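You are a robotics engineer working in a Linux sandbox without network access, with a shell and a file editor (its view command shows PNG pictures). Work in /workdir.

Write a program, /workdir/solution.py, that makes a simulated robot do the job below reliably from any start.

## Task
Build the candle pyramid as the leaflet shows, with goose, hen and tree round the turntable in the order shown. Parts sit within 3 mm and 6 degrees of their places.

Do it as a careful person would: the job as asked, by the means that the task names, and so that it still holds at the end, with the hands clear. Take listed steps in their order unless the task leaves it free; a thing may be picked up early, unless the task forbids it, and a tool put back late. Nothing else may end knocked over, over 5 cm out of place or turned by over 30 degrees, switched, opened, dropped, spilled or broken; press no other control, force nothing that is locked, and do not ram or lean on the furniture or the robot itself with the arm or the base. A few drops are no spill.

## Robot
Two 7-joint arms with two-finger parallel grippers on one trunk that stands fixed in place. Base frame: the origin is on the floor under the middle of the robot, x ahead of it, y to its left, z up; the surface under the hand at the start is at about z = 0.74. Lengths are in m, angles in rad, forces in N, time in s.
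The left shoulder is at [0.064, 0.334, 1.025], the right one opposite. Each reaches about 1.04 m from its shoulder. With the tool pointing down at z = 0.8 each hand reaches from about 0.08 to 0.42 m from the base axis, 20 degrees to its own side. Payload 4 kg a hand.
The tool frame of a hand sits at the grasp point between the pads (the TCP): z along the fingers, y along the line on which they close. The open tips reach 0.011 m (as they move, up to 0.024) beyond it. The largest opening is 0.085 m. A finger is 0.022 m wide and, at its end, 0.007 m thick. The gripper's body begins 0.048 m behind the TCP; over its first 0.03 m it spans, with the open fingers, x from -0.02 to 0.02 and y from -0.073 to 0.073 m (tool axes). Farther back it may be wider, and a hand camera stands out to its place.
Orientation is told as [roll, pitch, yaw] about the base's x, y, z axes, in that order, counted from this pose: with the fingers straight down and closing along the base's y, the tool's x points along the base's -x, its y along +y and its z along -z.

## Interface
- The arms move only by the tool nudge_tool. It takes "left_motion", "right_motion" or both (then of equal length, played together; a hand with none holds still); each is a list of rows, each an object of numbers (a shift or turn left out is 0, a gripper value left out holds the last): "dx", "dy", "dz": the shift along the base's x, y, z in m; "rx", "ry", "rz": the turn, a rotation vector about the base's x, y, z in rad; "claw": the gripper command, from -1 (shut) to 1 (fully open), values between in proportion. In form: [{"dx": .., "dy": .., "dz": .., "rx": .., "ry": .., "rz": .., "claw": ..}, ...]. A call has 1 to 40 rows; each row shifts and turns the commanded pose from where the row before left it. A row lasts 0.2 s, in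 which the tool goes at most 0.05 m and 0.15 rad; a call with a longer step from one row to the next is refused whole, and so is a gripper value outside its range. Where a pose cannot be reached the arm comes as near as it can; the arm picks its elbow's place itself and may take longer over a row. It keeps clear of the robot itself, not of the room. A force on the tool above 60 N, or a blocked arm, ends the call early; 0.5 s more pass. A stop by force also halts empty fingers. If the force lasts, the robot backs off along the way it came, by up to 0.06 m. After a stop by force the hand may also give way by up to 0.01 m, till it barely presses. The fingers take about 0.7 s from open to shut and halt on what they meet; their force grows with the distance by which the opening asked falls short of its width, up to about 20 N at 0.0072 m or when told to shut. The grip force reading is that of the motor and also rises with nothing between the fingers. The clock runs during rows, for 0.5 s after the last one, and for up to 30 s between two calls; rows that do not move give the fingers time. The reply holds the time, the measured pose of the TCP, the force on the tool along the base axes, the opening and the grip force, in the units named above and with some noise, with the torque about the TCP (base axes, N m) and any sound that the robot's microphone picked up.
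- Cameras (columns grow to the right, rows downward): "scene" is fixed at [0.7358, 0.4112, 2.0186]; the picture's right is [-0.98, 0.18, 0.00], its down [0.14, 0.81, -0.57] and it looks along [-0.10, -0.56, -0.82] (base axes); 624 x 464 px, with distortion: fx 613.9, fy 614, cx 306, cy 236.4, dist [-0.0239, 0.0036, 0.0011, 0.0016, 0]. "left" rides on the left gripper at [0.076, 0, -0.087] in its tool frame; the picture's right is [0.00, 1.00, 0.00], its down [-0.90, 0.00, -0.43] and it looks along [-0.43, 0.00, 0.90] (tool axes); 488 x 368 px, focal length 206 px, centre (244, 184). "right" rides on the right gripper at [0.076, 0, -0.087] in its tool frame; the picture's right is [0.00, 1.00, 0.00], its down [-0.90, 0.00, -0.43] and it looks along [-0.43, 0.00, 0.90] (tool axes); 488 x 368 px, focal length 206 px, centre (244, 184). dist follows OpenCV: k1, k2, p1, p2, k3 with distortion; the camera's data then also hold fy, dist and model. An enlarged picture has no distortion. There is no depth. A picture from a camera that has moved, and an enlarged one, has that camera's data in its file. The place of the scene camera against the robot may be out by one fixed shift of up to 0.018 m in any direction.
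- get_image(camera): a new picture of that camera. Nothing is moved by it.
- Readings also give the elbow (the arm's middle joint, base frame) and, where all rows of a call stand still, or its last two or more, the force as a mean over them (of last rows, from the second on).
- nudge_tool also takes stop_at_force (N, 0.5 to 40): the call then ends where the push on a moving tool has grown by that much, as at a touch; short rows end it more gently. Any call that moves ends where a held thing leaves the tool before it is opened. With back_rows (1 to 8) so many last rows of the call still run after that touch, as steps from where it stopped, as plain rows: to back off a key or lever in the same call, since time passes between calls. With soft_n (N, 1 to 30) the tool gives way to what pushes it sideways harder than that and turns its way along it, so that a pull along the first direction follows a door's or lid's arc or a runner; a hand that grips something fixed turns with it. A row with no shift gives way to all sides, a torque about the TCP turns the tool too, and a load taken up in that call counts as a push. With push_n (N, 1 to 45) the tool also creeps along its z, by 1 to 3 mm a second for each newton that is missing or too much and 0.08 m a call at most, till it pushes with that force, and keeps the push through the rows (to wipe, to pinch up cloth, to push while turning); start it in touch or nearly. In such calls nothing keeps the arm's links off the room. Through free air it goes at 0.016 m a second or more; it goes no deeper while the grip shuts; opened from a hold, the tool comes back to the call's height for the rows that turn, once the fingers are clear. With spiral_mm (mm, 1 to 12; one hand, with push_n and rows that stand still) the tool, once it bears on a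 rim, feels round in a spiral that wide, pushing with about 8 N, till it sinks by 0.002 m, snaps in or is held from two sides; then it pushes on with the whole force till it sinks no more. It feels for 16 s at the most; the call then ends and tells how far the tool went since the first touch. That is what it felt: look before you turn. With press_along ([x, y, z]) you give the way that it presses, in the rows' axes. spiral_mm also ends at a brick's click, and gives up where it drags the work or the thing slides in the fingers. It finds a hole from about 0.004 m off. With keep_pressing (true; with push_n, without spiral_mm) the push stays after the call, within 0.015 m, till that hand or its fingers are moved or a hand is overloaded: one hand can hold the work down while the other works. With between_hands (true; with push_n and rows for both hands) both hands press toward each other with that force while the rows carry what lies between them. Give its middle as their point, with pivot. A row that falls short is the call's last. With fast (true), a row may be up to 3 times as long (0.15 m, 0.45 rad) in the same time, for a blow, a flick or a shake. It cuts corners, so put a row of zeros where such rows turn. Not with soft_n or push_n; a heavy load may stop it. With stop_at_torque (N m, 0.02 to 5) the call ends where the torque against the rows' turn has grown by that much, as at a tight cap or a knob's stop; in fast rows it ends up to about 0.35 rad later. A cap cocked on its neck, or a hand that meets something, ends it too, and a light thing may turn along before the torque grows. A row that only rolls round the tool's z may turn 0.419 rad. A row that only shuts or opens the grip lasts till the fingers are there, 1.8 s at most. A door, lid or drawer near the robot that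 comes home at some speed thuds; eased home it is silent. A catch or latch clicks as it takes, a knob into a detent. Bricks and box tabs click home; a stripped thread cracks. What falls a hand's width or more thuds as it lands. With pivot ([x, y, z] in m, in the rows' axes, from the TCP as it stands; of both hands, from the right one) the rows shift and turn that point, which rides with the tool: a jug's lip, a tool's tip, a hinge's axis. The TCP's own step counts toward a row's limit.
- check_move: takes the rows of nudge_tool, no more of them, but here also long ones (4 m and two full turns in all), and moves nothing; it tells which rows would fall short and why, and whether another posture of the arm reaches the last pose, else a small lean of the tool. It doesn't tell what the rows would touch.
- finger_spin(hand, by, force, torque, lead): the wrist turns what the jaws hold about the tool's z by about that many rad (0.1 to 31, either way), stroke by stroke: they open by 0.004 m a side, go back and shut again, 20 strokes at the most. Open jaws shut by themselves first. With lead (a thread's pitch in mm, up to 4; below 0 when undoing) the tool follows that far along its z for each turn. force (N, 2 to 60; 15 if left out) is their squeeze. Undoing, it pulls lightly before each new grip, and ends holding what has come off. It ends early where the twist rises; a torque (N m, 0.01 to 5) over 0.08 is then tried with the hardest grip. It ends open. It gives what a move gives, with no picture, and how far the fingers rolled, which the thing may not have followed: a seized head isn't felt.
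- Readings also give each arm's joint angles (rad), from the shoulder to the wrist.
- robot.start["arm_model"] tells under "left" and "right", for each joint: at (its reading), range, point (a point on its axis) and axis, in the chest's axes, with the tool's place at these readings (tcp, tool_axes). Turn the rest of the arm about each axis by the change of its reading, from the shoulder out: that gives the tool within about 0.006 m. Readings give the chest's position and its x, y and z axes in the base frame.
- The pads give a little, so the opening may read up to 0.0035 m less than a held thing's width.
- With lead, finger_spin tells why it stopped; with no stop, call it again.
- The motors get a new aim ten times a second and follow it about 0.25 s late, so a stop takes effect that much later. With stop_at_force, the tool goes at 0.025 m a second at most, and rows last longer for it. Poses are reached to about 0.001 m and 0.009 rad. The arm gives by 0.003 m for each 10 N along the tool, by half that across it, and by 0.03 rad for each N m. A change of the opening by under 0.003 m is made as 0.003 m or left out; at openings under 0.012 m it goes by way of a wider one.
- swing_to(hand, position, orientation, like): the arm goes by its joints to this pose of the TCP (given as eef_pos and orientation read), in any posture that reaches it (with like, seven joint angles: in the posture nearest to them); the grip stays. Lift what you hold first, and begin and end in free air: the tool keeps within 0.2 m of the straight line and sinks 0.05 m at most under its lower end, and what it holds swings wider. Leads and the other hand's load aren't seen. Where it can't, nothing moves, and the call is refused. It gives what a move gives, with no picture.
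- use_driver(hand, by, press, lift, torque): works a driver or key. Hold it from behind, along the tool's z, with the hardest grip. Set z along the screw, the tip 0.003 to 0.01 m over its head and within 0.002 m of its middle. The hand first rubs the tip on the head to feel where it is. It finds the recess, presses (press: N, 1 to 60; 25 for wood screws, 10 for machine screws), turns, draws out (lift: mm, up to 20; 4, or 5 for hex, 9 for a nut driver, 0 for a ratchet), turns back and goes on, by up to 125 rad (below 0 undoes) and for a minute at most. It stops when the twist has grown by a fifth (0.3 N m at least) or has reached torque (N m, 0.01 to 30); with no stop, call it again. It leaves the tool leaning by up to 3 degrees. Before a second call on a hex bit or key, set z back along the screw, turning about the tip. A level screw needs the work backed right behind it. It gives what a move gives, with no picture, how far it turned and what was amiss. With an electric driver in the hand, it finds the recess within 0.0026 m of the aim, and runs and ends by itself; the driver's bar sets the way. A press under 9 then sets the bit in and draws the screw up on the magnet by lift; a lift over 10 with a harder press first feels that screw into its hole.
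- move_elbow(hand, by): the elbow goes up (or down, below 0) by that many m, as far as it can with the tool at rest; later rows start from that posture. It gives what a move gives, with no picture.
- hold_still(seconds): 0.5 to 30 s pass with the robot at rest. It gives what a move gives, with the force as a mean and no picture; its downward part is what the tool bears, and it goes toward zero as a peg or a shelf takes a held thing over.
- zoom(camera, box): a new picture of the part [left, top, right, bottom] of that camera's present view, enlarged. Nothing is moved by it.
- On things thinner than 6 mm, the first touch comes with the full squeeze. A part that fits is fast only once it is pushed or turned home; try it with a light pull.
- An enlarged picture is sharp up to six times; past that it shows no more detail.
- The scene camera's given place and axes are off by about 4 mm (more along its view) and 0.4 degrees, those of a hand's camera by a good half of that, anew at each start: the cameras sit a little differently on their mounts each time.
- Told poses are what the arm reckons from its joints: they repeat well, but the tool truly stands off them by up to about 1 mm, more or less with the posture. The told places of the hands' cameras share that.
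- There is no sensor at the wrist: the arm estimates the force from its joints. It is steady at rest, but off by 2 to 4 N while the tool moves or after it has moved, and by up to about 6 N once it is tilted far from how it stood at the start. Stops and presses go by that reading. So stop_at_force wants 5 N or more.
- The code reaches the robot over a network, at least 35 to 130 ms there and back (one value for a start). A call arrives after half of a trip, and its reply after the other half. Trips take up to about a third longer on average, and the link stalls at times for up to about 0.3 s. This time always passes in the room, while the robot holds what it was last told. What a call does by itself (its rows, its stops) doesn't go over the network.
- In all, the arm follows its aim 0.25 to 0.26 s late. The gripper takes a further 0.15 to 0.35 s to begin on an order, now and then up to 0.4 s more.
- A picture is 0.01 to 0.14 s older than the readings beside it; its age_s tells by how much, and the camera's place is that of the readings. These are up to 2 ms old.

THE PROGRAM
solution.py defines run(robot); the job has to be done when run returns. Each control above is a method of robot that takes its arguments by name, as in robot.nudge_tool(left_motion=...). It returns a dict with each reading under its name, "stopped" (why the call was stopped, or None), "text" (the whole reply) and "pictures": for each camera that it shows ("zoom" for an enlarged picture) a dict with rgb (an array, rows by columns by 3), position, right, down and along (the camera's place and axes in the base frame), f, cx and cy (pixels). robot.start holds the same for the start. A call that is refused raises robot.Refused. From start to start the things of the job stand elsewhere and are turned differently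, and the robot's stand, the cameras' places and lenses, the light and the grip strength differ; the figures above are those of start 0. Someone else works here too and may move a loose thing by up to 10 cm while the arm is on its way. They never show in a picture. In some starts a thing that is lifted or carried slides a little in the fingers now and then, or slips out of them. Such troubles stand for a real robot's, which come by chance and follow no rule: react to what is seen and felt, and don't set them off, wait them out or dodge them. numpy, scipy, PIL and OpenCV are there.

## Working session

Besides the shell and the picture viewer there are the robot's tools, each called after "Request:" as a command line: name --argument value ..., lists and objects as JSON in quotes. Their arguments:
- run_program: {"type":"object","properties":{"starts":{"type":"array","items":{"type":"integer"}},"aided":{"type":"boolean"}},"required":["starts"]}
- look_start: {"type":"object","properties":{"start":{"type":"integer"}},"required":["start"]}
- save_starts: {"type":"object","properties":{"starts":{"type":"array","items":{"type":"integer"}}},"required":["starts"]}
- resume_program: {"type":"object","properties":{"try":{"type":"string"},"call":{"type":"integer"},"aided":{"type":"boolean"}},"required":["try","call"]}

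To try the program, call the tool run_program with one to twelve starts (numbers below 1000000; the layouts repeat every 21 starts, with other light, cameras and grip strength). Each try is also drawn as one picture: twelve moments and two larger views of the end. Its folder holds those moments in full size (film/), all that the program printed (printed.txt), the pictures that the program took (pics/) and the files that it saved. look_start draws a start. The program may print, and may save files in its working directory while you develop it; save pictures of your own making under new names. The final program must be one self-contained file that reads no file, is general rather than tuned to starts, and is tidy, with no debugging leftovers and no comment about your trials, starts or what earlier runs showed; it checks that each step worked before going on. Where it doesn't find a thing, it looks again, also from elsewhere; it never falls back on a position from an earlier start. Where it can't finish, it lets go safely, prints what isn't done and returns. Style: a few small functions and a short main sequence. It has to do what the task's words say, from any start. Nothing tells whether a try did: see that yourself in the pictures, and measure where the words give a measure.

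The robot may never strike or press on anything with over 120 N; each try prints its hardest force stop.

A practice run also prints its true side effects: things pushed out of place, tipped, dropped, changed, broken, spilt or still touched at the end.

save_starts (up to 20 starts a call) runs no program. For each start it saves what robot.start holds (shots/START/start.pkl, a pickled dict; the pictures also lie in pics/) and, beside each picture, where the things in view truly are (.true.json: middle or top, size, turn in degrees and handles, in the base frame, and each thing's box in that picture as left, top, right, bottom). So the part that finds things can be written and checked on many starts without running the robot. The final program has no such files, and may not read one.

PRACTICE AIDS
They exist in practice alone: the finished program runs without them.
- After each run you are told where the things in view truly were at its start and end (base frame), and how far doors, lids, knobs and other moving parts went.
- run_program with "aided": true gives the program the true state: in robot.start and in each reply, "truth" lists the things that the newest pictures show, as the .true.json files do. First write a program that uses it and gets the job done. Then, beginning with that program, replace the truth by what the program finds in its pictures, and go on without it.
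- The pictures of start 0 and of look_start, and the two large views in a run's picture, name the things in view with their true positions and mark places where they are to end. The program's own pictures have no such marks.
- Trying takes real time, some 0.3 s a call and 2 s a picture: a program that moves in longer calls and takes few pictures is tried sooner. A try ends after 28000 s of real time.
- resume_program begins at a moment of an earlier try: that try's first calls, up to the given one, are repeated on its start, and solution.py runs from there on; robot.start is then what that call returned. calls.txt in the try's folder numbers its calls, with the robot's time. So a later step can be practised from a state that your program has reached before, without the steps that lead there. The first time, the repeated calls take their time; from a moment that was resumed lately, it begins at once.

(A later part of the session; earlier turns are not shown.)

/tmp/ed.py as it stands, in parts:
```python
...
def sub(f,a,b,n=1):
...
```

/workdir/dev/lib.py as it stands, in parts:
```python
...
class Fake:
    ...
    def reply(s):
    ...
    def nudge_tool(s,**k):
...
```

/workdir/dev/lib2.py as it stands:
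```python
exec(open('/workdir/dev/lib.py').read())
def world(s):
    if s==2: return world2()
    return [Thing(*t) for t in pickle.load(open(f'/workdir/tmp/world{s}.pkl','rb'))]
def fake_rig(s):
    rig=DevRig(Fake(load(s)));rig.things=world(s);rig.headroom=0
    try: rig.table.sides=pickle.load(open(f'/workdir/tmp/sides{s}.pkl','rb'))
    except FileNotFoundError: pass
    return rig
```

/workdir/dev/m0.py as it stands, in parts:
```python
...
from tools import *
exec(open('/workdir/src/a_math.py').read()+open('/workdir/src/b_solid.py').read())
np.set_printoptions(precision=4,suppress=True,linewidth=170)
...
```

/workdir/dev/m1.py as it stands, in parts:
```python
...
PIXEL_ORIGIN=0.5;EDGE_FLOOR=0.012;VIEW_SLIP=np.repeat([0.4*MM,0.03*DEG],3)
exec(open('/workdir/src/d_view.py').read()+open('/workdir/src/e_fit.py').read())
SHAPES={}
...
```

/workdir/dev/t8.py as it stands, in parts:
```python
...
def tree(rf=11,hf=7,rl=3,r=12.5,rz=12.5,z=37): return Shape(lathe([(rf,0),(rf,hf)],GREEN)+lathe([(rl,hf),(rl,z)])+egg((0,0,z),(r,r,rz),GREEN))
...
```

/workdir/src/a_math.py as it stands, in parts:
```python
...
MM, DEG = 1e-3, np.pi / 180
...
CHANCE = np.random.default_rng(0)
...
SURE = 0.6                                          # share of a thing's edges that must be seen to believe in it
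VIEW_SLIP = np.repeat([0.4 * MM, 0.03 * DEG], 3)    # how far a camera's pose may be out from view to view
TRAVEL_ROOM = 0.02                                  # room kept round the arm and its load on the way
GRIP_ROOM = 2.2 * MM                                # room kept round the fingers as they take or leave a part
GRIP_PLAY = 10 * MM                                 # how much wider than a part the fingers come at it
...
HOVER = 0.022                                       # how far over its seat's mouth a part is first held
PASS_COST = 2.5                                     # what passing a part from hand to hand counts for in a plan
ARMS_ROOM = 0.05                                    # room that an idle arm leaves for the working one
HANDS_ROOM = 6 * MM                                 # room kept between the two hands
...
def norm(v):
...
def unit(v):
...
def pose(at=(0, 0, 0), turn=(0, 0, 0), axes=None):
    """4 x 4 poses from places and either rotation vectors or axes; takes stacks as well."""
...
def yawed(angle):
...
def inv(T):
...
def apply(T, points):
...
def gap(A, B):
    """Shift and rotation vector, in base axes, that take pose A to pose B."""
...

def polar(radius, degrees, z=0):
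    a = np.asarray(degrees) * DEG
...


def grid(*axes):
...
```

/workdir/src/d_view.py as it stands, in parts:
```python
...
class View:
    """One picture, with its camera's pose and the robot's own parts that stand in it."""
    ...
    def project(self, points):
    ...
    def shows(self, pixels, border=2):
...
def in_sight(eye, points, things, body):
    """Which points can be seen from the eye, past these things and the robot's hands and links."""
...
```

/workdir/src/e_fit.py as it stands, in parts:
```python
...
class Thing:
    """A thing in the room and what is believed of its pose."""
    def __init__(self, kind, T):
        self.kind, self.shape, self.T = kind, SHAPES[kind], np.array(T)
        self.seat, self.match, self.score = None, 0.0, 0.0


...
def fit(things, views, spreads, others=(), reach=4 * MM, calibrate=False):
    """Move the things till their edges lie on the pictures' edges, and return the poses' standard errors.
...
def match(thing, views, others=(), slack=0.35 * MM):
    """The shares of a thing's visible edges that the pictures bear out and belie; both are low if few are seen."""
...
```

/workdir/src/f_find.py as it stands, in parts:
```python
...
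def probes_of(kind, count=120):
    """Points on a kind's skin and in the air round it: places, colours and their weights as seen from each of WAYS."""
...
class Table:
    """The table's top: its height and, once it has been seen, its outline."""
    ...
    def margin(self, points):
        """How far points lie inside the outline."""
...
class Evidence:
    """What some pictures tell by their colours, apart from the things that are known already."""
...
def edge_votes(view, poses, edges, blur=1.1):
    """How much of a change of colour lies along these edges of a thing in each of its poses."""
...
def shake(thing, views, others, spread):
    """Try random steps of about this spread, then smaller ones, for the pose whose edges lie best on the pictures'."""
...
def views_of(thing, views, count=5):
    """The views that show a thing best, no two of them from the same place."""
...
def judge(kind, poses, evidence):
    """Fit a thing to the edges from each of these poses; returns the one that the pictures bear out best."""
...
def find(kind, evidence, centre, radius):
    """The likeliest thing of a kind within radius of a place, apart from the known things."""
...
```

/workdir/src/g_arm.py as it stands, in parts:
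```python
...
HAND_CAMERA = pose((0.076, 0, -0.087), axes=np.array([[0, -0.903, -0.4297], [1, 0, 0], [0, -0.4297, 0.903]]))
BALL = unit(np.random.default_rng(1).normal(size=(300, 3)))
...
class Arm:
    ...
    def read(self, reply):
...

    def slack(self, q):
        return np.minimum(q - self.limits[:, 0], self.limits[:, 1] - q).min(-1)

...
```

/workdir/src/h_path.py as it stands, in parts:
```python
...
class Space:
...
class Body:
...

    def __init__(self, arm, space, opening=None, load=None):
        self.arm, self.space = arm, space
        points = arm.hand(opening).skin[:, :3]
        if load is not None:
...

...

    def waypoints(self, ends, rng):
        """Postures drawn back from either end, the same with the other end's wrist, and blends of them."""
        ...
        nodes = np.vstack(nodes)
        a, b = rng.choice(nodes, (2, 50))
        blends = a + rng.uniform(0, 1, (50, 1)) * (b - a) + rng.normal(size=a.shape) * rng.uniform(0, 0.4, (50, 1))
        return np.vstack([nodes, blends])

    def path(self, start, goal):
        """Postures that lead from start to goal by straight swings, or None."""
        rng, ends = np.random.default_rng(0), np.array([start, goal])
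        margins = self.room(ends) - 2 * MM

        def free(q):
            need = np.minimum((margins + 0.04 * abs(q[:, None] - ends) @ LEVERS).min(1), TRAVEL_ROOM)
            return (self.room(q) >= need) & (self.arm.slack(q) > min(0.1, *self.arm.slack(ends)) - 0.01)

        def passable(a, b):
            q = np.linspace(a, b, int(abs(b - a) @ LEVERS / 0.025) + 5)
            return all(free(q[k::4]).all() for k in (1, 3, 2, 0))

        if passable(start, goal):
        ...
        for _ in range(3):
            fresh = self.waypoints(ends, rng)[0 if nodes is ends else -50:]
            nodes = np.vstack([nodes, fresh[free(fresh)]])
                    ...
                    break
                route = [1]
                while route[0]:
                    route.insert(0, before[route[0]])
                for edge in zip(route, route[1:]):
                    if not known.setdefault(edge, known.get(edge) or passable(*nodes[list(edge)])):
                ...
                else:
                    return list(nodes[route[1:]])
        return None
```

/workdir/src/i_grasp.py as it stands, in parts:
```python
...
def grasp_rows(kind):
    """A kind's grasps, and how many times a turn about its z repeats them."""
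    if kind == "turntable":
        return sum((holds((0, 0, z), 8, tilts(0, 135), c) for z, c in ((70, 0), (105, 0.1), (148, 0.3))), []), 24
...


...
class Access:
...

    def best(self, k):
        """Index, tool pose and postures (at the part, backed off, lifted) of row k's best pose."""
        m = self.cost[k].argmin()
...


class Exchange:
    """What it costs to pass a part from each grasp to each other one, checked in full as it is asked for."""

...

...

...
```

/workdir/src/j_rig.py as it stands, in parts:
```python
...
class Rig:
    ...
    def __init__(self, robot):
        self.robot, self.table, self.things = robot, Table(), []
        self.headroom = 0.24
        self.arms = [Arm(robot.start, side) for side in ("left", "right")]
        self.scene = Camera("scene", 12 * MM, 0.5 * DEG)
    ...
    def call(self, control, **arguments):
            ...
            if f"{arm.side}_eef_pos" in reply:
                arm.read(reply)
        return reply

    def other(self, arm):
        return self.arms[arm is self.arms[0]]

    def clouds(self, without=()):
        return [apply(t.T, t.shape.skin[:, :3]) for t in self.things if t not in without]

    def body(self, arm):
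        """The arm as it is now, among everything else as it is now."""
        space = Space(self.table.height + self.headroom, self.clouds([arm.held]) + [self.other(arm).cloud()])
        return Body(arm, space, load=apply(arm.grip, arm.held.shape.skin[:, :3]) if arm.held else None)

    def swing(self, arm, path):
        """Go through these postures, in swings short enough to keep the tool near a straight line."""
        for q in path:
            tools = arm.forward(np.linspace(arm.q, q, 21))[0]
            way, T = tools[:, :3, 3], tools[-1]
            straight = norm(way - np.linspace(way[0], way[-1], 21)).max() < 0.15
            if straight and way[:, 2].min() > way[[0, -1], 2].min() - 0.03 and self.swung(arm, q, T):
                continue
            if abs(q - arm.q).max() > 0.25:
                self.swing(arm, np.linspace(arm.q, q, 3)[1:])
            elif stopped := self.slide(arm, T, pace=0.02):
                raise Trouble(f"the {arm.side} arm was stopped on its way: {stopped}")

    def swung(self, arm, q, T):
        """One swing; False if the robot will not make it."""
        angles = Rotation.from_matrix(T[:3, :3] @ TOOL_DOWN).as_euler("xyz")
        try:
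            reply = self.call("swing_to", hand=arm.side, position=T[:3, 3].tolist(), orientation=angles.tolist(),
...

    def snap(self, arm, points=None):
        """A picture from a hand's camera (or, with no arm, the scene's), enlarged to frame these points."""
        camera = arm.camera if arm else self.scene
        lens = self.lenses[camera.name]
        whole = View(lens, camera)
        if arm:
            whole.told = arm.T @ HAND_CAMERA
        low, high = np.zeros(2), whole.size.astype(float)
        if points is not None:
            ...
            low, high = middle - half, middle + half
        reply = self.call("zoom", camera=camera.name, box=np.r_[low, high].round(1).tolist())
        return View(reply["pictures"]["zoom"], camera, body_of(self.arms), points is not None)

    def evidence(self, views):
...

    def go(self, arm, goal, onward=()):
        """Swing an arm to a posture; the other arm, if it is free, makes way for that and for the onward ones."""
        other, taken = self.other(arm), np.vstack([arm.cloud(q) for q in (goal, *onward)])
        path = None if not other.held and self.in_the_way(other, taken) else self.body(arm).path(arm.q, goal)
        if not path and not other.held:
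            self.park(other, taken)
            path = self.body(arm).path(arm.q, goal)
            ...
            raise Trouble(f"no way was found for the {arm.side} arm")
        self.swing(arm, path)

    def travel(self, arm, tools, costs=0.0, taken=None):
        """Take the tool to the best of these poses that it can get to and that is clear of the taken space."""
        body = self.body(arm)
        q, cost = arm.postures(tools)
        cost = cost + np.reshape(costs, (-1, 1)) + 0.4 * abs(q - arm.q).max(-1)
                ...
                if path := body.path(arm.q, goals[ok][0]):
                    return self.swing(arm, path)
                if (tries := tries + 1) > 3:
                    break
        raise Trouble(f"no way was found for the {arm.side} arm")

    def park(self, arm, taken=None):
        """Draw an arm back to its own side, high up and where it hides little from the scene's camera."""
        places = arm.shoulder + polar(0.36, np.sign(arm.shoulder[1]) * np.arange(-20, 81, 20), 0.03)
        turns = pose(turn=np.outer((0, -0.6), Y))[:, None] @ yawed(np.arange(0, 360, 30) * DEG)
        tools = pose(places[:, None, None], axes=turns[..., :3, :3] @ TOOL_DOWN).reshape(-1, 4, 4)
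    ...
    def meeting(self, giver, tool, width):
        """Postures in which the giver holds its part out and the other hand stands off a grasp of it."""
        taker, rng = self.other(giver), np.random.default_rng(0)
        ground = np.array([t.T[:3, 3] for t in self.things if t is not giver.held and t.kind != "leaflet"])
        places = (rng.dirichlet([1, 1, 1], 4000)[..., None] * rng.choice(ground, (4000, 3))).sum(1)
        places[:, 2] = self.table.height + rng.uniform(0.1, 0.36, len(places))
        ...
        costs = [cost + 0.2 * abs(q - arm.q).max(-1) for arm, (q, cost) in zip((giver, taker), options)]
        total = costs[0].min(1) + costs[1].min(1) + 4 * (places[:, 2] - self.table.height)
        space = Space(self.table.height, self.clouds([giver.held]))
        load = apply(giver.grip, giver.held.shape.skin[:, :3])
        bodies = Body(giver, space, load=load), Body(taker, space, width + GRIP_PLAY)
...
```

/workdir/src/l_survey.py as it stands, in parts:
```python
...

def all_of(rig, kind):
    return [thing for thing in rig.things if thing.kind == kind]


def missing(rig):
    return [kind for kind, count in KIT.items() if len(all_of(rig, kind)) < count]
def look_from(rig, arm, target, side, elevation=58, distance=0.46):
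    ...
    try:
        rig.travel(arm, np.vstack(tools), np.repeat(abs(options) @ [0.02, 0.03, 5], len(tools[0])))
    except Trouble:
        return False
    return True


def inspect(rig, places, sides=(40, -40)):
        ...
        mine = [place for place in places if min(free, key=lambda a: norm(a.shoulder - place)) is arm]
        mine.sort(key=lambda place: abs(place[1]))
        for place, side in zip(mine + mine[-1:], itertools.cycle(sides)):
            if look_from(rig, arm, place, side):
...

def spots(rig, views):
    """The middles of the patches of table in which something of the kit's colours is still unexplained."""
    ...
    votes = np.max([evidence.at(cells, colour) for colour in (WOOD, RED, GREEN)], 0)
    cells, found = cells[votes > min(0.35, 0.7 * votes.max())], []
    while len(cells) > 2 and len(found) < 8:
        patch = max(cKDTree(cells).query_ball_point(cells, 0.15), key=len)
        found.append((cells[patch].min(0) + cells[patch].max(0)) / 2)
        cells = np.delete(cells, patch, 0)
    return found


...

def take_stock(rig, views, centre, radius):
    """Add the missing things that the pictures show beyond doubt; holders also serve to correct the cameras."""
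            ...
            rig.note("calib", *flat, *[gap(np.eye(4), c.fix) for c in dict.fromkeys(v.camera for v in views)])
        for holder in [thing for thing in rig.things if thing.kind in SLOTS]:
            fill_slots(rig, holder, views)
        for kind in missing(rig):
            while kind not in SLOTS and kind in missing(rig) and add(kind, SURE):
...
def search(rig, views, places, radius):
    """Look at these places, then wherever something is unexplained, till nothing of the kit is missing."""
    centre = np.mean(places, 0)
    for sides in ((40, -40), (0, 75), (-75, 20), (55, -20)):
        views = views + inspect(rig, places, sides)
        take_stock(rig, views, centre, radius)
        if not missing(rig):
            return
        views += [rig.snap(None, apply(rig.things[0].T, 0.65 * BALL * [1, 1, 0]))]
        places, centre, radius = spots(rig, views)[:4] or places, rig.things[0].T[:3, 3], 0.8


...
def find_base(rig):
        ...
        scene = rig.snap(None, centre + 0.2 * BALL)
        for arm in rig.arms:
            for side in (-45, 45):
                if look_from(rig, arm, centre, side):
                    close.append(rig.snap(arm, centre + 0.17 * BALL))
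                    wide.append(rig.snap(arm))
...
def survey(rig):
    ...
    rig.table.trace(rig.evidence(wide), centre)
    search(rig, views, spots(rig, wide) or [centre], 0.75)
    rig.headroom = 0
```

```bash
cd /workdir && cp -r src tmp/src_before_task && cat > /tmp/e1.py <<'EOF'
exec(open('/workdir/dev/ed.py').read())
A='/workdir/src/a_math.py'
sub(A,'''PASS_COST = 2.5 ''','''SHUT = 1.2 * MM                                     # fingers that close further than this hold nothing
PASS_COST = 2.5 ''')
sub(A,'''ARMS_ROOM = 0.05 ''','''SPIN_COST = 0.8                                     # what spinning the turntable or the hub first counts for
ARMS_ROOM = 0.05 ''')
sub(A,'''def polar(''','''def about(T, angle):
    """The motion that turns everything about the z of pose T."""
    return T @ yawed(angle) @ inv(T)


def polar(''')
E='/workdir/src/e_fit.py'
sub(E,"self.seat, self.match, self.score = None, 0.0, 0.0","self.seat, self.match, self.score, self.failures = None, 0.0, 0.0, 0")
H='/workdir/src/h_path.py'
sub(H,'''    def path(self, start, goal):
        """Postures that lead from start to goal by straight swings, or None."""
        rng, ends = np.random.default_rng(0), np.array([start, goal])
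        margins = self.room(ends) - 2 * MM

        def free(q):
            need = np.minimum((margins + 0.04 * abs(q[:, None] - ends) @ LEVERS).min(1), TRAVEL_ROOM)
            return (self.room(q) >= need) & (self.arm.slack(q) > min(0.1, *self.arm.slack(ends)) - 0.01)
''','''    def path(self, start, goal):
        """Postures that lead from start to goal by straight swings, or None; loads stay over the table if they can."""
        return self.table and self.route(start, goal, self.table) or self.route(start, goal, Table())

    def route(self, start, goal, table):
        ends, inside = np.array([start, goal]), lambda q: table.margin(self.arm.forward(q)[0][:, :3, 3])
        margins, edge = self.room(ends) - 2 * MM, min(0.11, *inside(ends)) - 0.01

        def free(q):
            need = np.minimum((margins + 0.04 * abs(q[:, None] - ends) @ LEVERS).min(1), TRAVEL_ROOM)
            return ((self.room(q) >= need) & (inside(q) > edge)
                    & (self.arm.slack(q) > min(0.1, *self.arm.slack(ends)) - 0.01))
''')
sub(H,'''    def __init__(self, arm, space, opening=None, load=None):
        self.arm, self.space = arm, space
''','''    def __init__(self, arm, space, opening=None, load=None, table=None):
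        self.arm, self.space, self.table = arm, space, table
''')
sub(H,"def waypoints(self, ends, rng):","def waypoints(self, ends):")
sub(H,"a, b = rng.choice(nodes, (2, 50))\n        blends = a + rng.uniform(0, 1, (50, 1)) * (b - a) + rng.normal(size=a.shape) * rng.uniform(0, 0.4, (50, 1))",
 "a, b = CHANCE.choice(nodes, (2, 50))\n        blends = a + CHANCE.random((50, 1)) * (b - a) + CHANCE.normal(size=a.shape) * CHANCE.uniform(0, 0.4, (50, 1))")
sub(H,"self.waypoints(ends, rng)","self.waypoints(ends)")
sub(H,'''                route = [1]
                while route[0]:
                    route.insert(0, before[route[0]])
                for edge in zip(route, route[1:]):''','''                stops = [1]
                while stops[0]:
                    stops.insert(0, before[stops[0]])
                for edge in zip(stops, stops[1:]):''')
sub(H,"return list(nodes[route[1:]])","return list(nodes[stops[1:]])")
I='/workdir/src/i_grasp.py'
sub(I,'''class Exchange:''','''class Choice:
    """The cheapest of several Accesses, grasp by grasp."""

    def __init__(self, options):
        self.options, self.cost = options, np.stack([option.cost.min(1) for option in options], 1)

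    def settle(self, k):
        option = self.options[n := self.cost[k].argmin()]
        done, self.cost[k, n] = option.settle(k), option.cost[k].min()
        return done

    def best(self, k):
        return (n := self.cost[k].argmin()), *self.options[n].best(k)


class Holding:
    """Stands in for an Access where the part is in the hand already, by the last of the grasps."""

    def __init__(self, count):
        self.cost = np.where(np.arange(count) == count - 1, 0, np.inf)[:, None]

    def settle(self, _):
        return True


class Exchange:''')
sub(I,'''    def best(self, k):
        """Index, tool pose''','''    def cheapest(self):
        """The row with the cheapest pose that holds up when checked in full, or None."""
        while np.isfinite(self.cost).any():
            if self.settle(k := self.cost.min(1).argmin()):
                return k
        return None

    def best(self, k):
        """Index, tool pose''')
J='/workdir/src/j_rig.py'
sub(J,'''        self.headroom = 0.24
''','''        self.headroom, self.leads = 0.0, []
''')
sub(J,'''                arm.read(reply)
        return reply
''','''                arm.read(reply)
        for arm in self.arms:
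            if (thing := arm.held) and (arm.opening < SHUT or "left the tool" in (reply.get("stopped") or "")):
                arm.aim = arm.T
                arm.read(self.robot.nudge_tool(**{f"{arm.side}_motion": [{"claw": -1}]}))
                if arm.opening < SHUT:
                    arm.held = None
                    if not self.other(arm).held:
                        self.forget(thing)
                        raise Trouble(f"the {thing.kind} slipped out of the {arm.side} hand")
        return reply

    def forget(self, thing):
        """Give up the belief in a thing's pose, and in what stood on it; its place is where to look first."""
        for rider in self.riders(thing):
            self.forget(rider)
        self.things.remove(thing)
        self.leads.append(np.r_[thing.T[:2, 3], self.table.height + 0.02])

    def riders(self, anchor):
        return [thing for thing in self.things if thing.seat and thing.seat.anchor is anchor]

    def place(self, thing, T):
        """Believe a thing to be at T, with all that stands on it."""
        for rider in self.riders(thing):
            self.place(rider, T @ inv(thing.T) @ rider.T)
        thing.T = T
        for arm in self.arms:
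            if arm.held is thing:
                arm.grip = inv(arm.T) @ T
''')
sub(J,'''        return Body(arm, space, load=apply(arm.grip, arm.held.shape.skin[:, :3]) if arm.held else None)
''','''        if arm.held:
            return Body(arm, space, load=apply(arm.grip, arm.held.shape.skin[:, :3]), table=self.table)
        return Body(arm, space)
''')
sub(J,'''    def snap(self, arm, points=None):
        """A picture from a hand's camera (or, with no arm, the scene's), enlarged to frame these points."""
        camera = arm.camera if arm else self.scene
        lens = self.lenses[camera.name]
        whole = View(lens, camera)
        if arm:
            whole.told = arm.T @ HAND_CAMERA
        low, high''','''    def frame(self, arm):
        """The whole view that a hand's camera (or, with no arm, the scene's) has now, without its picture."""
        camera = arm.camera if arm else self.scene
        view = View(self.lenses[camera.name], camera)
        view.told = arm.T @ HAND_CAMERA if arm else view.told
        return view

    def snap(self, arm, points=None):
        """A picture from a hand's camera or the scene's, enlarged to frame these points."""
        whole = self.frame(arm)
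        low, high''')
sub(J,'''camera=camera.name, box=np.r_[low, high].round(1).tolist())
        return View(reply["pictures"]["zoom"], camera, body_of(self.arms), points is not None)
''','''camera=whole.camera.name, box=np.r_[low, high].round(1).tolist())
        return View(reply["pictures"]["zoom"], whole.camera, body_of(self.arms), points is not None)

    def pictures(self, thing, points, arms):
        """Pictures of these points by the scene's camera and those arms' that have some of a thing in sight."""
        marks, views = apply(thing.T, probes_of(thing.kind)[0][0][:40]), []
        for arm in (*arms, None):
            whole, others = self.frame(arm), [t for t in self.things if t is not thing]
            seen = whole.shows(whole.project(marks)[0]) & in_sight(whole.T[:3, 3], marks, others, body_of(self.arms))
            views += [self.snap(arm, points)] if seen.mean() > 0.15 else []
        return views
''')
sub(J,'''    def go(self, arm, goal, onward=()):
        """Swing an arm to a posture; the other arm, if it is free, makes way for that and for the onward ones."""
        other, taken = self.other(arm), np.vstack([arm.cloud(q) for q in (goal, *onward)])
        path = None if not other.held and self.in_the_way(other, taken) else self.body(arm).path(arm.q, goal)
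        if not path and not other.held:
''','''    def go(self, arm, goal, onward=(), meeting=False):
        """Swing an arm to a posture; unless they are meeting, the other arm makes way for that and the onward ones."""
        other, taken = self.other(arm), np.vstack([arm.cloud(q) for q in (goal, *onward)])
        path = None if not meeting and self.in_the_way(other, taken) else self.body(arm).path(arm.q, goal)
        if not path and not meeting:
''')
sub(J,'''        """Draw an arm back to its own side, high up and where it hides little from the scene's camera."""
        places = arm.shoulder + polar(0.36, np.sign(arm.shoulder[1]) * np.arange(-20, 81, 20), 0.03)
''','''        """Take an arm to where it hides little from the scene's camera: back and up, or with a load over the table."""
        places = arm.shoulder + polar(0.36, np.sign(arm.shoulder[1]) * np.arange(-20, 81, 20), 0.03)
        if arm.held:
            places = self.table.cells(arm.shoulder, 0.9, 0.1, [0.2])
            places = places[self.table.margin(places) > 0.1]
''')
sub(J,"taker, rng = self.other(giver), np.random.default_rng(0)","taker, rng = self.other(giver), CHANCE")
sub(J,"if t is not giver.held and t.kind != \"leaflet\"])\n","if t is not giver.held and t.kind != \"leaflet\"])\n")
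sub(J,"+ 4 * (places[:, 2] - self.table.height)\n","+ 4 * (places[:, 2] - self.table.height)\n        total += 20 * np.maximum(0.14 - self.table.margin(places), 0)\n")
EOF
python3 /tmp/e1.py && cat > src/k_task.py <<'EOF'


# ---------------------------------------------------------------- seats

FIGURES = ("goose", "hen", "tree")
STEPS = ("turntable",) + FIGURES + ("column", "yoke", "candle", "hub", "vane")
ROTORS = {"turntable": 3, "hub": 6}     # how many times a full turn of each repeats its looks

# How far a part goes into (or over) what takes it, and how many turns about its z are as good.
FITS = {"turntable": (14, 24), "goose": (4, 1), "hen": (4, 1), "tree": (4, 24), "column": (12, 24), "yoke": (47, 3),
        "candle": (16, 24), "hub": (16, 24), "vane": (19, 1)}


class Seat:
    """A place for a part of some kind on another thing."""

    def __init__(self, kind, anchor, at, yaw=0):
        self.kind, self.anchor, self.local = kind, anchor, pose(np.multiply(at, MM), Z * yaw * DEG)
        self.depth, self.repeats = FITS[kind][0] * MM, FITS[kind][1]

    def poses(self):
        return self.anchor.T @ self.local @ yawed(np.arange(self.repeats) * 2 * np.pi / self.repeats)

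    def nearest(self, T, height=0.0):
        """The pose at this height over the seat that is turned most like T."""
        R = (inv(self.anchor.T @ self.local) @ T)[:3, :3]
        yaw, step = np.arctan2(R[1, 0] - R[0, 1], R[0, 0] + R[1, 1]), 2 * np.pi / self.repeats
        return self.anchor.T @ self.local @ pose(height * Z, Z * (yaw if self.repeats > 6 else step * round(yaw / step)))

    def error(self, T):
        """Shift and turn of a part at T from the seat, in the seat's axes."""
        return gap(np.eye(4), inv(self.nearest(T)) @ T)

    def takes(self, thing):
        return within(self.error(thing.T), 2.8, 6)


def within(step, mm, degrees):
    return norm(step[:3]) < mm * MM and norm(step[3:]) < degrees * DEG


def all_of(rig, kind):
    return [thing for thing in rig.things if thing.kind == kind]


def free_seats(rig, kind):
    """The seats that the next part of this kind may take."""
    anchors = all_of(rig, "hub" if kind == "vane" else "turntable" if kind in FIGURES + ("hub",) else "base")
    if kind in FIGURES:
        rings = THIRDS
        for other in rig.things:
            if other.seat and other.kind in FIGURES:
                ahead = 120 * (FIGURES.index(kind) - FIGURES.index(other.kind))
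                rings = [np.arctan2(*other.seat.local[1::-1, 3]) / DEG + ahead]
        places = [(polar(RING_CIRCLE, a, 22), a + 90) for a in rings]
    else:
        places = {"turntable": [(31 * Z, 0)], "yoke": [(148.5 * Z, 0)], "hub": [(148.3 * Z, 0)],
                  "column": [(polar(SOCKET_CIRCLE, a, 31.8), 0) for a in THIRDS],
                  "candle": [(polar(CUP_CIRCLE, a + 180, 32), 0) for a in THIRDS],
                  "vane": [(polar(HOLE_CIRCLE, a, 28.1), a) for a in SIXTHS]}[kind]
    taken = [thing.seat.local[:3, 3] for thing in all_of(rig, kind) if thing.seat]
    return [Seat(kind, anchor, at, yaw) for anchor in anchors for at, yaw in places
            if (anchor.seat or anchor.kind == "base") and all(norm(at * MM - other) > MM for other in taken)]


# ---------------------------------------------------------------- measuring

LOOSE = np.repeat([3 * MM, 4 * DEG], 3)
STEADY = np.array([2 * MM, 2 * MM, 1 * MM, 0.2 * DEG, 0.2 * DEG, 1 * DEG])
PIVOTED = np.array([2 * MM, 2 * MM, 1 * MM, 2 * DEG, 2 * DEG, 10 * DEG])


def outline(thing, grow=1.25):
    middle = thing.shape.middle
    return apply(thing.T, middle + grow * (thing.shape.corners - middle))


def locate(rig, thing, views):
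    """Fit a thing afresh, from farther off too in case it has shifted; returns whether the pictures show it."""
    others, best = [t for t in rig.things if t is not thing], None
    for size in (0, 1, 2.5, 4):
        trial = Thing(thing.kind, thing.T)
        if size:
            shake(trial, views, others, size * LOOSE)
        fit([trial], views, [LOOSE], others)
        trial.score = trial.match - 0.02 * size - 0.02 * bool(size)
        best = trial if not best or trial.score > best.score else best
        if best.match > 0.8 - 0.15 * size:
            break
    rig.note("locate", best, views, size, gap(thing.T, best.T))
    thing.match = best.match
    if best.match > DOUBT:
        rig.place(thing, best.T)
    return best.match > DOUBT


def follow_spin(rig, rotor, views):
    """Find how far the turntable or the hub has spun, by the rims of its holes and what stands in them."""
    riders, step = [t for t in rig.riders(rotor) if t.kind not in ROTORS], 2 * np.pi / ROTORS[rotor.kind]
    edges = [rotor.shape.rims[:, :6]]
    for rider in riders:
        T, sharp = inv(rotor.T) @ rider.T, rider.shape.edges[rider.shape.edges[:, 12] > 0][::8]
        edges.append(np.c_[apply(T, sharp[:, :3]), sharp[:, 3:6] @ T[:3, :3].T])
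    angles = np.linspace(-step / 2, step / 2, 81)
    votes = sum(edge_votes(view, rotor.T @ yawed(angles), np.vstack(edges), 1.6) for view in views)
    if views and votes.max() > 1.15 * votes[abs(angles) < 3.5 * DEG].max():
        rig.note("spun", rotor, angles[votes.argmax()] / DEG, votes.max() / votes[abs(angles) < 3.5 * DEG].max())
        rig.place(rotor, rotor.T @ yawed(angles[votes.argmax()]))
    start, shares = rotor.T, []
    for k in range(ROTORS[rotor.kind] if riders else 1):
        rig.place(rotor, start @ yawed(k * step))
        shares.append(np.mean([match(rider, views, rig.things, MM)[0] for rider in riders] or [1]) - 0.08 * bool(k))
        if shares[0] > SURE:
            break
    rig.note("riders", rotor, shares)
    rig.place(rotor, start @ yawed(np.argmax(shares) * step))


def measure(rig, thing, seat):
    """Fit a part and its anchor in the same pictures; returns the part's error from its seat."""
    anchor, points = seat.anchor, np.vstack([outline(thing), seat.nearest(thing.T)[:3, 3] + 0.05 * BALL])
    views = rig.pictures(thing, points, rig.arms)
    if anchor.kind in ROTORS and thing.kind not in ROTORS:
        follow_spin(rig, anchor, views)
    if not locate(rig, thing, views):
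        thing.failures += 1
        raise Trouble(f"the {thing.kind} is not seen where it should be")
    trials = [Thing(t.kind, t.T) for t in (thing, anchor)]
    others = [t for t in rig.things if t not in (thing, anchor)]
    fit(trials, views, [LOOSE, PIVOTED if anchor.kind in ROTORS else STEADY], others, 2.5 * MM)
    rig.note("measure", *trials, views, gap(anchor.T, trials[1].T))
    if match(trials[1], views, others + trials)[1] > 1 - DOUBT:
        raise Trouble(f"the {anchor.kind} is not seen where it should be")
    for t, trial in zip((thing, anchor), trials):
        rig.place(t, trial.T)
    rig.note("error", thing, seat.error(thing.T))
    return seat.error(thing.T)


def near_seat(thing, seat):
    """Points and normals on a part and its anchor round the joint between them."""
    joint = seat.nearest(thing.T, seat.depth / 2)[:3, 3]
    rows = []
    for t in (thing, seat.anchor):
        skin = np.c_[apply(t.T, t.shape.skin[:, :3]), t.shape.skin[:, 3:6] @ t.T[:3, :3].T]
        skin = skin[norm(skin[:, :3] - joint) < max(0.035, 0.6 * thing.shape.radius)]
        rows.append(skin[::len(skin) // 60 + 1])
    return np.hsplit(np.vstack(rows), 2)


def watch(rig, worker, postures, seat):
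    """Bring the other arm's camera to where it will see a part over its seat, from another side than the worker's."""
    arm, tool = rig.other(worker), worker.forward(postures[:1])[0][0]
    part = Thing(worker.held.kind, pose(seat.depth * seat.anchor.T[:3, 2]) @ tool @ worker.grip)
    points, normals = near_seat(part, seat)
    middle, things = points.mean(0), [part] + [t for t in rig.things if t is not worker.held]
    sight, body = unit((tool @ HAND_CAMERA)[:3, 3] - middle), body_of([worker], postures[0])
    taken = np.vstack([worker.cloud(q) for q in postures])

    def cost(eye):
        way = unit(eye - middle)
        seen = in_sight(eye, points[normals @ way > 0.1], things, body).mean()
        return 4 * (1 - seen) + 3 * (way @ sight) ** 2 + 3 * norm(eye - middle) + way[2] ** 2

    ways = bearing(*grid(range(0, 360, 20), (22, 38, 55)).T)
    eyes = [(distance, way) for distance in (0.27, 0.36, 0.48, 0.65, 0.85) for way in ways]
    tools = np.array([viewpoints(middle, *eye) for eye in eyes])
    costs = arm.postures(tools.reshape(-1, 4, 4))[1].min(1).reshape(len(eyes), -1)
    costs = np.array([cost(middle + distance * way) if np.isfinite(c).any() else np.inf
                      for (distance, way), c in zip(eyes, costs)])
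    camera = arm.T @ HAND_CAMERA
    x, y, z = apply(inv(camera), middle[None])[0]
    framed = abs(x) < 0.8 * z and -0.65 * z < y < 0.15 * z
    if not framed or cost(camera[:3, 3]) > costs.min() + 1.2 or rig.in_the_way(arm, taken):
        rig.travel(arm, tools.reshape(-1, 4, 4), np.repeat(costs, tools.shape[1]), taken)


# ---------------------------------------------------------------- handling the parts

def lift_of(thing):
    """How a part is first moved: out of a socket along its axis, else straight up."""
    return 0.035 * (thing.T[:3, 2] if thing.T[2, 2] > np.cos(6 * DEG) else Z)


def in_place(rig, thing, arms):
    """Look at a thing before it is gripped; False if it has shifted so far that the grasp needs planning anew."""
    before = thing.T
    if not locate(rig, thing, rig.pictures(thing, outline(thing, 1.5), arms)):
        thing.failures += 1
        if not any(arm.held for arm in rig.arms):
            rig.forget(thing)
        raise Trouble(f"the {thing.kind} is not where it was")
    return within(gap(before, thing.T), 4, 6)


def close_on(rig, arm, thing, width, tool):
    """From a stand-off, move in to a grasp (given in the part's frame) and shut the fingers on the right width."""
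    goal = thing.T @ tool
    stopped = (rig.slide(arm, *backed(goal, (0.8, 0.45)))
               or rig.slide(arm, goal, pace=0.005, stop_at_force=10) or rig.slide(arm, opening=0))
    rig.note("closed", stopped, arm.opening, width, arm.force)
    arm.width = width
    if stopped or not -min(3.5 * MM, 0.6 * width) < arm.opening - width < 2.5 * MM:
        thing.failures += 1
        let_go(rig, arm)
        raise Trouble(f"the {arm.side} hand did not get its hold on the {thing.kind}")
    arm.held, arm.grip = thing, inv(arm.T) @ thing.T


def let_go(rig, arm):
    arm.held = None
    rig.slide(arm, opening=max(arm.width + GRIP_PLAY, arm.opening + 4 * MM))
    rig.slide(arm, *backed(arm.aim, [0.3]), pace=0.01)
    rig.slide(arm, *backed(arm.aim, [0.7]))


def pick(rig, arm, thing, width, tool, postures):
    tool = inv(thing.T) @ tool
    rig.slide(arm, opening=width + GRIP_PLAY)
    rig.go(arm, postures[1], postures[::2])
    if in_place(rig, thing, [arm]):
        close_on(rig, arm, thing, width, tool)
        if rig.slide(arm, pose(lift_of(thing)) @ arm.aim, pace=0.005, stop_at_force=20):
            thing.failures += 1
            let_go(rig, arm)
            raise Trouble(f"the {thing.kind} would not come up")


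def hand_over(rig, giver, width, tool):
    taker, thing = rig.other(giver), giver.held
    giving, taking = rig.meeting(giver, tool, width)
    rig.slide(taker, opening=width + GRIP_PLAY)
    rig.go(giver, giving)
    rig.go(taker, taking[1], meeting=True)
    if in_place(rig, thing, rig.arms):
        close_on(rig, taker, thing, width, tool)
        let_go(rig, giver)


def insert(rig, arm, seat, planned):
    """Line a held part up by the pictures and lower it home; False if it sits too far askew for the planned pose."""
    thing = arm.held
    over = lambda height: seat.nearest(thing.T, height) @ inv(arm.grip)
    measure(rig, thing, seat)
    if not within(gap(planned, over(0)), 4, 6):
        return False
    for _ in range(4):
        for _ in range(3):
            rig.slide(arm, over(seat.depth + 3 * MM), pace=0.005, stop_at_force=8)
            measure(rig, thing, seat)
            rig.note("aim", seat.error(arm.aim @ arm.grip))
            if within(seat.error(arm.aim @ arm.grip) * [1, 1, 0, 1, 1, 1], 0.6, 1.5):
                break
        stopped = rig.slide(arm, over(seat.depth + 1.5 * MM), over(-0.5 * MM), pace=0.002, stop_at_force=6)
        rig.note("down", bool(stopped), seat.error(thing.T), arm.force)
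        if not stopped or seat.error(thing.T)[2] < 1.2 * MM:
            return True
    thing.failures += 1
    raise Trouble(f"the {thing.kind} would not go in")


def put(rig, arm, seat, tool, postures):
    thing, home = arm.held, False
    watch(rig, arm, postures, seat)
    rig.go(arm, postures[2])
    watch(rig, arm, postures, seat)
    try:
        home = insert(rig, arm, seat, tool)
    finally:
        if arm.held and not home:
            rig.slide(arm, pose((seat.depth + HOVER - seat.error(thing.T)[2]) * seat.anchor.T[:3, 2]) @ arm.aim, pace=0.01)
    if home:
        let_go(rig, arm)
        measure(rig, thing, seat)
        thing.seat, thing.failures = (seat, 0) if seat.takes(thing) else (None, thing.failures + 1)


def spin(rig, rotor, angle):
    """Take the turntable or the hub by its middle and turn it, by this angle or as much of it as an arm can."""
    tools, widths, costs, turns = grasps_of(rotor.kind)
    tools, riders = rotor.T @ turns @ tools[:, None], rig.riders(rotor)
    near = rig.clouds([t for t in rig.things if t in riders + [rotor] or norm(gap(rotor.T, t.T)[:2]) > 0.1])
    for part in np.unique(np.minimum(abs(angle), np.array([25, 45, 65, 100]) * DEG))[::-1]:
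        arc = about(rotor.T, np.linspace(0, np.sign(angle) * part, int(part / (12 * DEG)) + 2))
        space = Space(rig.table.height, rig.clouds([rotor]) + [apply(inv(T), c) for T in arc[1:] for c in near])
        options = []
        for arm in [arm for arm in rig.arms if not arm.held]:
            ends = arm.postures((arc[-1] @ tools).reshape(-1, 4, 4))[1].min(1).reshape(tools.shape[:2])
            access = Access(arm, space, tools, widths, 0.003 * Z, ends + costs[:, None])
            while (k := access.cheapest()) is not None:
                m, tool, postures = access.best(k)
                if (way := arm.sweep(postures[0], np.vstack([arc @ tool, backed(arc[-1] @ tool, [1])]))) is not None:
                    options.append((access.cost[k, m], arm, widths[k], inv(rotor.T) @ tool, postures[1], way))
                    break
                access.cost[k, m] = np.inf
        if options:
            return turn_rotor(rig, rotor, arc, *min(options, key=lambda option: option[0])[1:])
    raise Trouble(f"no way was found to spin the {rotor.kind}")


def turn_rotor(rig, rotor, arc, arm, width, tool, start, way):
    rig.slide(arm, opening=width + GRIP_PLAY)
    rig.go(arm, start, way)
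    close_on(rig, arm, rotor, width, tool)
    before, held, arm.held = rotor.T, arm.aim, None
    rig.slide(arm, *(arc[1:] @ held), pace=0.012)
    rig.place(rotor, before @ yawed(gap(held, arm.aim)[5]))
    let_go(rig, arm)
    views = rig.pictures(rotor, rotor.T[:3, 3] + 0.12 * BALL, [arm])
    follow_spin(rig, rotor, views)
    rig.note("spin", rotor, views, gap(before, rotor.T))


def set_down(rig, arm):
    """Lay what an arm holds on a free patch of the table, the way up in which it rests if the arm can."""
    thing, space = arm.held, Space(rig.table.height, rig.clouds([arm.held]))
    cells = rig.table.cells(arm.shoulder, 0.9, 0.04, [0.02])
    room = np.minimum(space.tree.query(cells)[0], rig.table.margin(cells) - 0.04)
    cells = cells[np.argsort(-np.minimum(room, 0.03 + thing.shape.radius) + 0.01 * norm(cells - arm.shoulder))[:40]]
    ups = unit(np.vstack([RESTS[thing.kind], -arm.grip[2, :3], thing.T[2, :3]]))
    rests = pose(turn=unit(np.cross(ups, Z)) * np.arccos(ups[:, 2:])) @ pose(-thing.shape.middle)
    rests[:, 2, 3] -= apply(rests, thing.shape.hull)[..., 2].min(1) + 0.017
    tools = (pose(cells)[:, None, None] @ yawed(np.arange(0, 360, 30) * DEG)[:, None] @ rests) @ inv(arm.grip)
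    costs = np.broadcast_to(2.0 * (np.arange(len(ups)) >= len(ups) - 2), tools.shape[:3]).ravel()
    access = Access(arm, space, tools.reshape(1, -1, 4, 4), [arm.width], 0.04 * Z, costs)
    if access.cheapest() is None:
        raise Trouble(f"no place was found to lay the {thing.kind} down")
    _, tool, postures = access.best(0)
    rig.go(arm, postures[2], postures[:2])
    rig.slide(arm, pose(-3 * MM * Z) @ tool, pace=0.005, stop_at_force=6)
    let_go(rig, arm)


# ---------------------------------------------------------------- planning a part's way

def handicap(rig, thing):
    """What it counts against taking a part now that it has failed before or that others lie on it."""
    others = Space(-1, [np.zeros((1, 3))] + rig.clouds([t for t in rig.things if t is thing or t.kind not in FITS or t.seat]))
    lifted = apply(pose(np.outer((0.2, 0.5, 1), lift_of(thing))) @ thing.T, thing.shape.skin[:, :3])
    return 0.7 * thing.failures + 6 * (others.clearance(lifted, limit=0.003).min() < 1.5 * MM)


def plan(rig, kind):
    """The next action on the cheapest way of bringing a part of this kind to a free seat, or None."""
    holder, seats = next((arm for arm in rig.arms if arm.held), None), free_seats(rig, kind)
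    parts = [holder.held] if holder else [thing for thing in all_of(rig, kind) if not thing.seat]
    if not seats or not parts or parts[0].kind != kind:
        return None
    tools, widths, costs, turns = grasps_of(kind)
    costs = costs + 0.5 * min(3, max(part.failures for part in parts)) * CHANCE.random(len(costs))
    if holder:
        tools, widths, costs = np.vstack([tools, [inv(holder.grip)]]), np.r_[widths, holder.width], np.r_[costs, 0]
    anchor, places = seats[0].anchor, np.vstack([seat.poses() for seat in seats])
    carried = [part for part in parts if holder or norm(gap(anchor.T, part.T)[:2]) < 0.12]
    spins = np.r_[0, np.arange(-180, 180, 20) + 10 * CHANCE.random() + 5] * DEG
    spins = spins[:len(spins) if anchor.kind in ROTORS and kind != "hub" else 1]

    @functools.cache
    def space(*without, angle=0.0):
        riders = rig.riders(anchor)
        turned = [apply(about(anchor.T, angle) @ t.T, t.shape.skin[:, :3]) for t in riders]
        return Space(rig.table.height, rig.clouds(list(without) + riders) + turned)

    @functools.cache
    def first(arm):
        if holder:
            return Holding(len(tools))
        return Choice([Access(arm, space(part), part.T @ turns @ tools[:, None], widths, lift_of(part), handicap(rig, part))
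                       for part in parts])

    @functools.cache
    def last(arm, count):
        return Choice([Access(arm, space(*carried, angle=a), about(anchor.T, a) @ places @ tools[:, None], widths,
                              anchor.T[:3, 2] * (seats[0].depth + HOVER), bool(a) * (SPIN_COST + 0.25 * abs(a)))
                       for a in spins[:count]])

    exchange, best = functools.cache(lambda: Exchange(tools, widths, turns)), (np.inf,)
    for count in sorted({1, len(spins)}):
        for passes, arm in itertools.product(range(3), [holder] if holder else rig.arms):
            end, extra = rig.other(arm) if passes % 2 else arm, passes * PASS_COST
            if best[0] > extra + (count > 1) * (np.inf if holder and np.isfinite(best[0]) else SPIN_COST):
                cost, chain = cheapest_chain(first(arm), last(end, count), costs, exchange() if passes else None, passes)
                best = min(best, (cost + extra, arm, last(end, count), chain), key=lambda b: b[0])
    if np.isinf(best[0]):
        return None
    cost, arm, ending, chain = best
    turn, index, *goal = ending.best(chain[-1])
    rig.note("plan", kind, cost, arm.side, chain, widths[chain], spins[turn] / DEG)
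    if turn:
        return functools.partial(spin, rig, anchor, spins[turn])
    if not holder:
        n, _, *start = first(arm).best(chain[0])
        return functools.partial(pick, rig, arm, parts[n], widths[chain[0]], *start)
    if len(chain) > 1:
        taker = exchange().takers[chain[1], exchange().cost[chain[0], chain[1]].argmin()]
        return functools.partial(hand_over, rig, arm, widths[chain[1]], taker)
    return functools.partial(put, rig, arm, seats[index // seats[0].repeats], *goal)
EOF
cat > /tmp/e2.py <<'EOF'
exec(open('/workdir/dev/ed.py').read())
A='/workdir/src/a_math.py'
sub(A,'''VIEW_SLIP =''','''DOUBT = 0.36                                        # share under which a thing is not where it was thought to be
VIEW_SLIP =''')
G='/workdir/src/g_arm.py'
sub(G,'''    def slack(self, q):''','''    def sweep(self, q, tools):
        """The postures that lead from q through these tool poses, or None."""
        way = [q]
        for T in tools:
            (q,), (ok,) = self.follow(q, T[None])
            if not ok or q[3] < 0.25 or abs(q - way[-1]).max() > 0.7:
                return None
            way.append(q)
        return way

    def slack(self, q):''')
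J='/workdir/src/j_rig.py'
sub(J,'''        """Take the tool to the best of these poses that it can get to and that is clear of the taken space."""''',
'''        """Take the tool to the best of these poses that is clear of the taken space; False if it can get to none."""''')
sub(J,'''                    return self.swing(arm, path)
                if (tries := tries + 1) > 3:
                    break
        raise Trouble(f"no way was found for the {arm.side} arm")
''','''                    self.swing(arm, path)
                    return True
                if (tries := tries + 1) > 3:
                    break
        return False
''')
L='/workdir/src/l_survey.py'
sub(L,'''def all_of(rig, kind):
    return [thing for thing in rig.things if thing.kind == kind]


''','')
sub(L,'''    try:
        rig.travel(arm, np.vstack(tools), np.repeat(abs(options) @ [0.02, 0.03, 5], len(tools[0])))
    except Trouble:
        return False
    return True
''','''    return rig.travel(arm, np.vstack(tools), np.repeat(abs(options) @ [0.02, 0.03, 5], len(tools[0])))
''')
sub(L,'''        mine.sort(key=lambda place: abs(place[1]))
''','''        mine = sorted(mine, key=lambda place: abs(place[1])) or [min(places, key=lambda p: norm(arm.shoulder - p))]
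''')
sub(L,'''        for holder in [thing for thing in rig.things if thing.kind in SLOTS]:
            fill_slots(rig, holder, views)
''','''        fill_seats(rig, views)
        for holder in [thing for thing in rig.things if thing.kind in SLOTS]:
            fill_slots(rig, holder, views)
''')
sub(L,'''def take_stock(''','''def fill_seats(rig, views):
    """Add the missing parts that are seen to sit in their seats."""
    for kind in STEPS:
        for seat in free_seats(rig, kind):
            if kind in missing(rig):
                thing = judge(kind, seat.poses()[:1], rig.evidence(views))
                rig.note("seat", thing, seat.error(thing.T))
                if thing.match > SURE and within(seat.error(thing.T), 12, 15):
                    thing.seat = seat if seat.takes(thing) else None
                    rig.things.append(thing)


def take_stock(''')
sub(L,'''    centre = np.mean(places, 0)
    for sides in ((40, -40), (0, 75), (-75, 20), (55, -20)):
        views = views + inspect(rig, places, sides)
        take_stock(rig, views, centre, radius)
        if not missing(rig):
            return
        views += [rig.snap(None, apply(rig.things[0].T, 0.65 * BALL * [1, 1, 0]))]
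        places, centre, radius = spots(rig, views)[:4] or places, rig.things[0].T[:3, 3], 0.8
''','''    centre, rig.headroom, rig.leads = np.mean(places, 0), HEADROOM, []
    try:
        for sides in ((40, -40), (0, 75), (-75, 20), (55, -20)):
            views = views + inspect(rig, places, sides)
            take_stock(rig, views, centre, radius + norm(places - centre).max())
            if not set(missing(rig)) - {"block", "tripod"}:
                return
            views += [rig.snap(None, apply(rig.things[0].T, 0.65 * BALL * [1, 1, 0]))]
            places, centre, radius = spots(rig, views)[:4] or places, rig.things[0].T[:3, 3], 0.5
    finally:
        rig.headroom = 0
''')
sub(L,'''    for arm in rig.arms:
        rig.park(arm)
    views = find_base(rig)
''','''    rig.headroom = HEADROOM
    for arm in rig.arms:
        rig.park(arm)
    views = find_base(rig)
''')
sub(L,'''    search(rig, views, spots(rig, wide) or [centre], 0.75)
    rig.headroom = 0
''','''    search(rig, views, spots(rig, wide) or [centre], 0.3)


def patches(points, radius):
    """The middles of patches of this radius that cover the points, the fullest first."""
    found = []
    while len(points):
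        patch = max(cKDTree(points).query_ball_point(points, radius), key=len)
        found.append((points[patch].min(0) + points[patch].max(0)) / 2)
        points = np.delete(points, patch, 0)
    return found


def belied(rig, thing, views):
    """Whether the pictures show that a thing is not where it is believed to be, nor close by."""
    views = views_of(thing, views)
    if match(thing, views, rig.things, 1.5 * MM)[1] < 0.4:
        return False
    trial = Thing(thing.kind, thing.T)
    fit([trial], views, [LOOSE], [t for t in rig.things if t is not thing], 5 * MM)
    rig.note("doubted", thing, match(thing, views, rig.things, 1.5 * MM), trial, gap(thing.T, trial.T))
    return trial.match < SURE - 0.1 or not within(gap(thing.T, trial.T), 5, 10)


def follow_base(rig):
    """Find the base again after it was shifted, and all that stands on it with it."""
    base = rig.things[0]
    views = inspect(rig, [base.T[:3, 3] + 0.02 * Z])
    others = [t for t in rig.things[1:] if not t.seat]
    found = find("base", Evidence(views, others, rig.table), base.T[:3, 3], 0.25)
    rig.note("base", found, views, gap(base.T, found.T))
    if found.match > SURE:
        rig.place(base, min(found.T @ yawed(np.arange(3) * 120 * DEG), key=lambda T: norm(gap(base.T, T)[3:])))


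def review(rig):
    """Check that every thing is where it is believed to be, and look for those that are not."""
    for arm in rig.arms:
        rig.park(arm)
    standing = [t for t in rig.things if t.kind != "leaflet" and all(t is not arm.held for arm in rig.arms)]
    middles = np.array([apply(t.T, t.shape.middle[None])[0] for t in standing])
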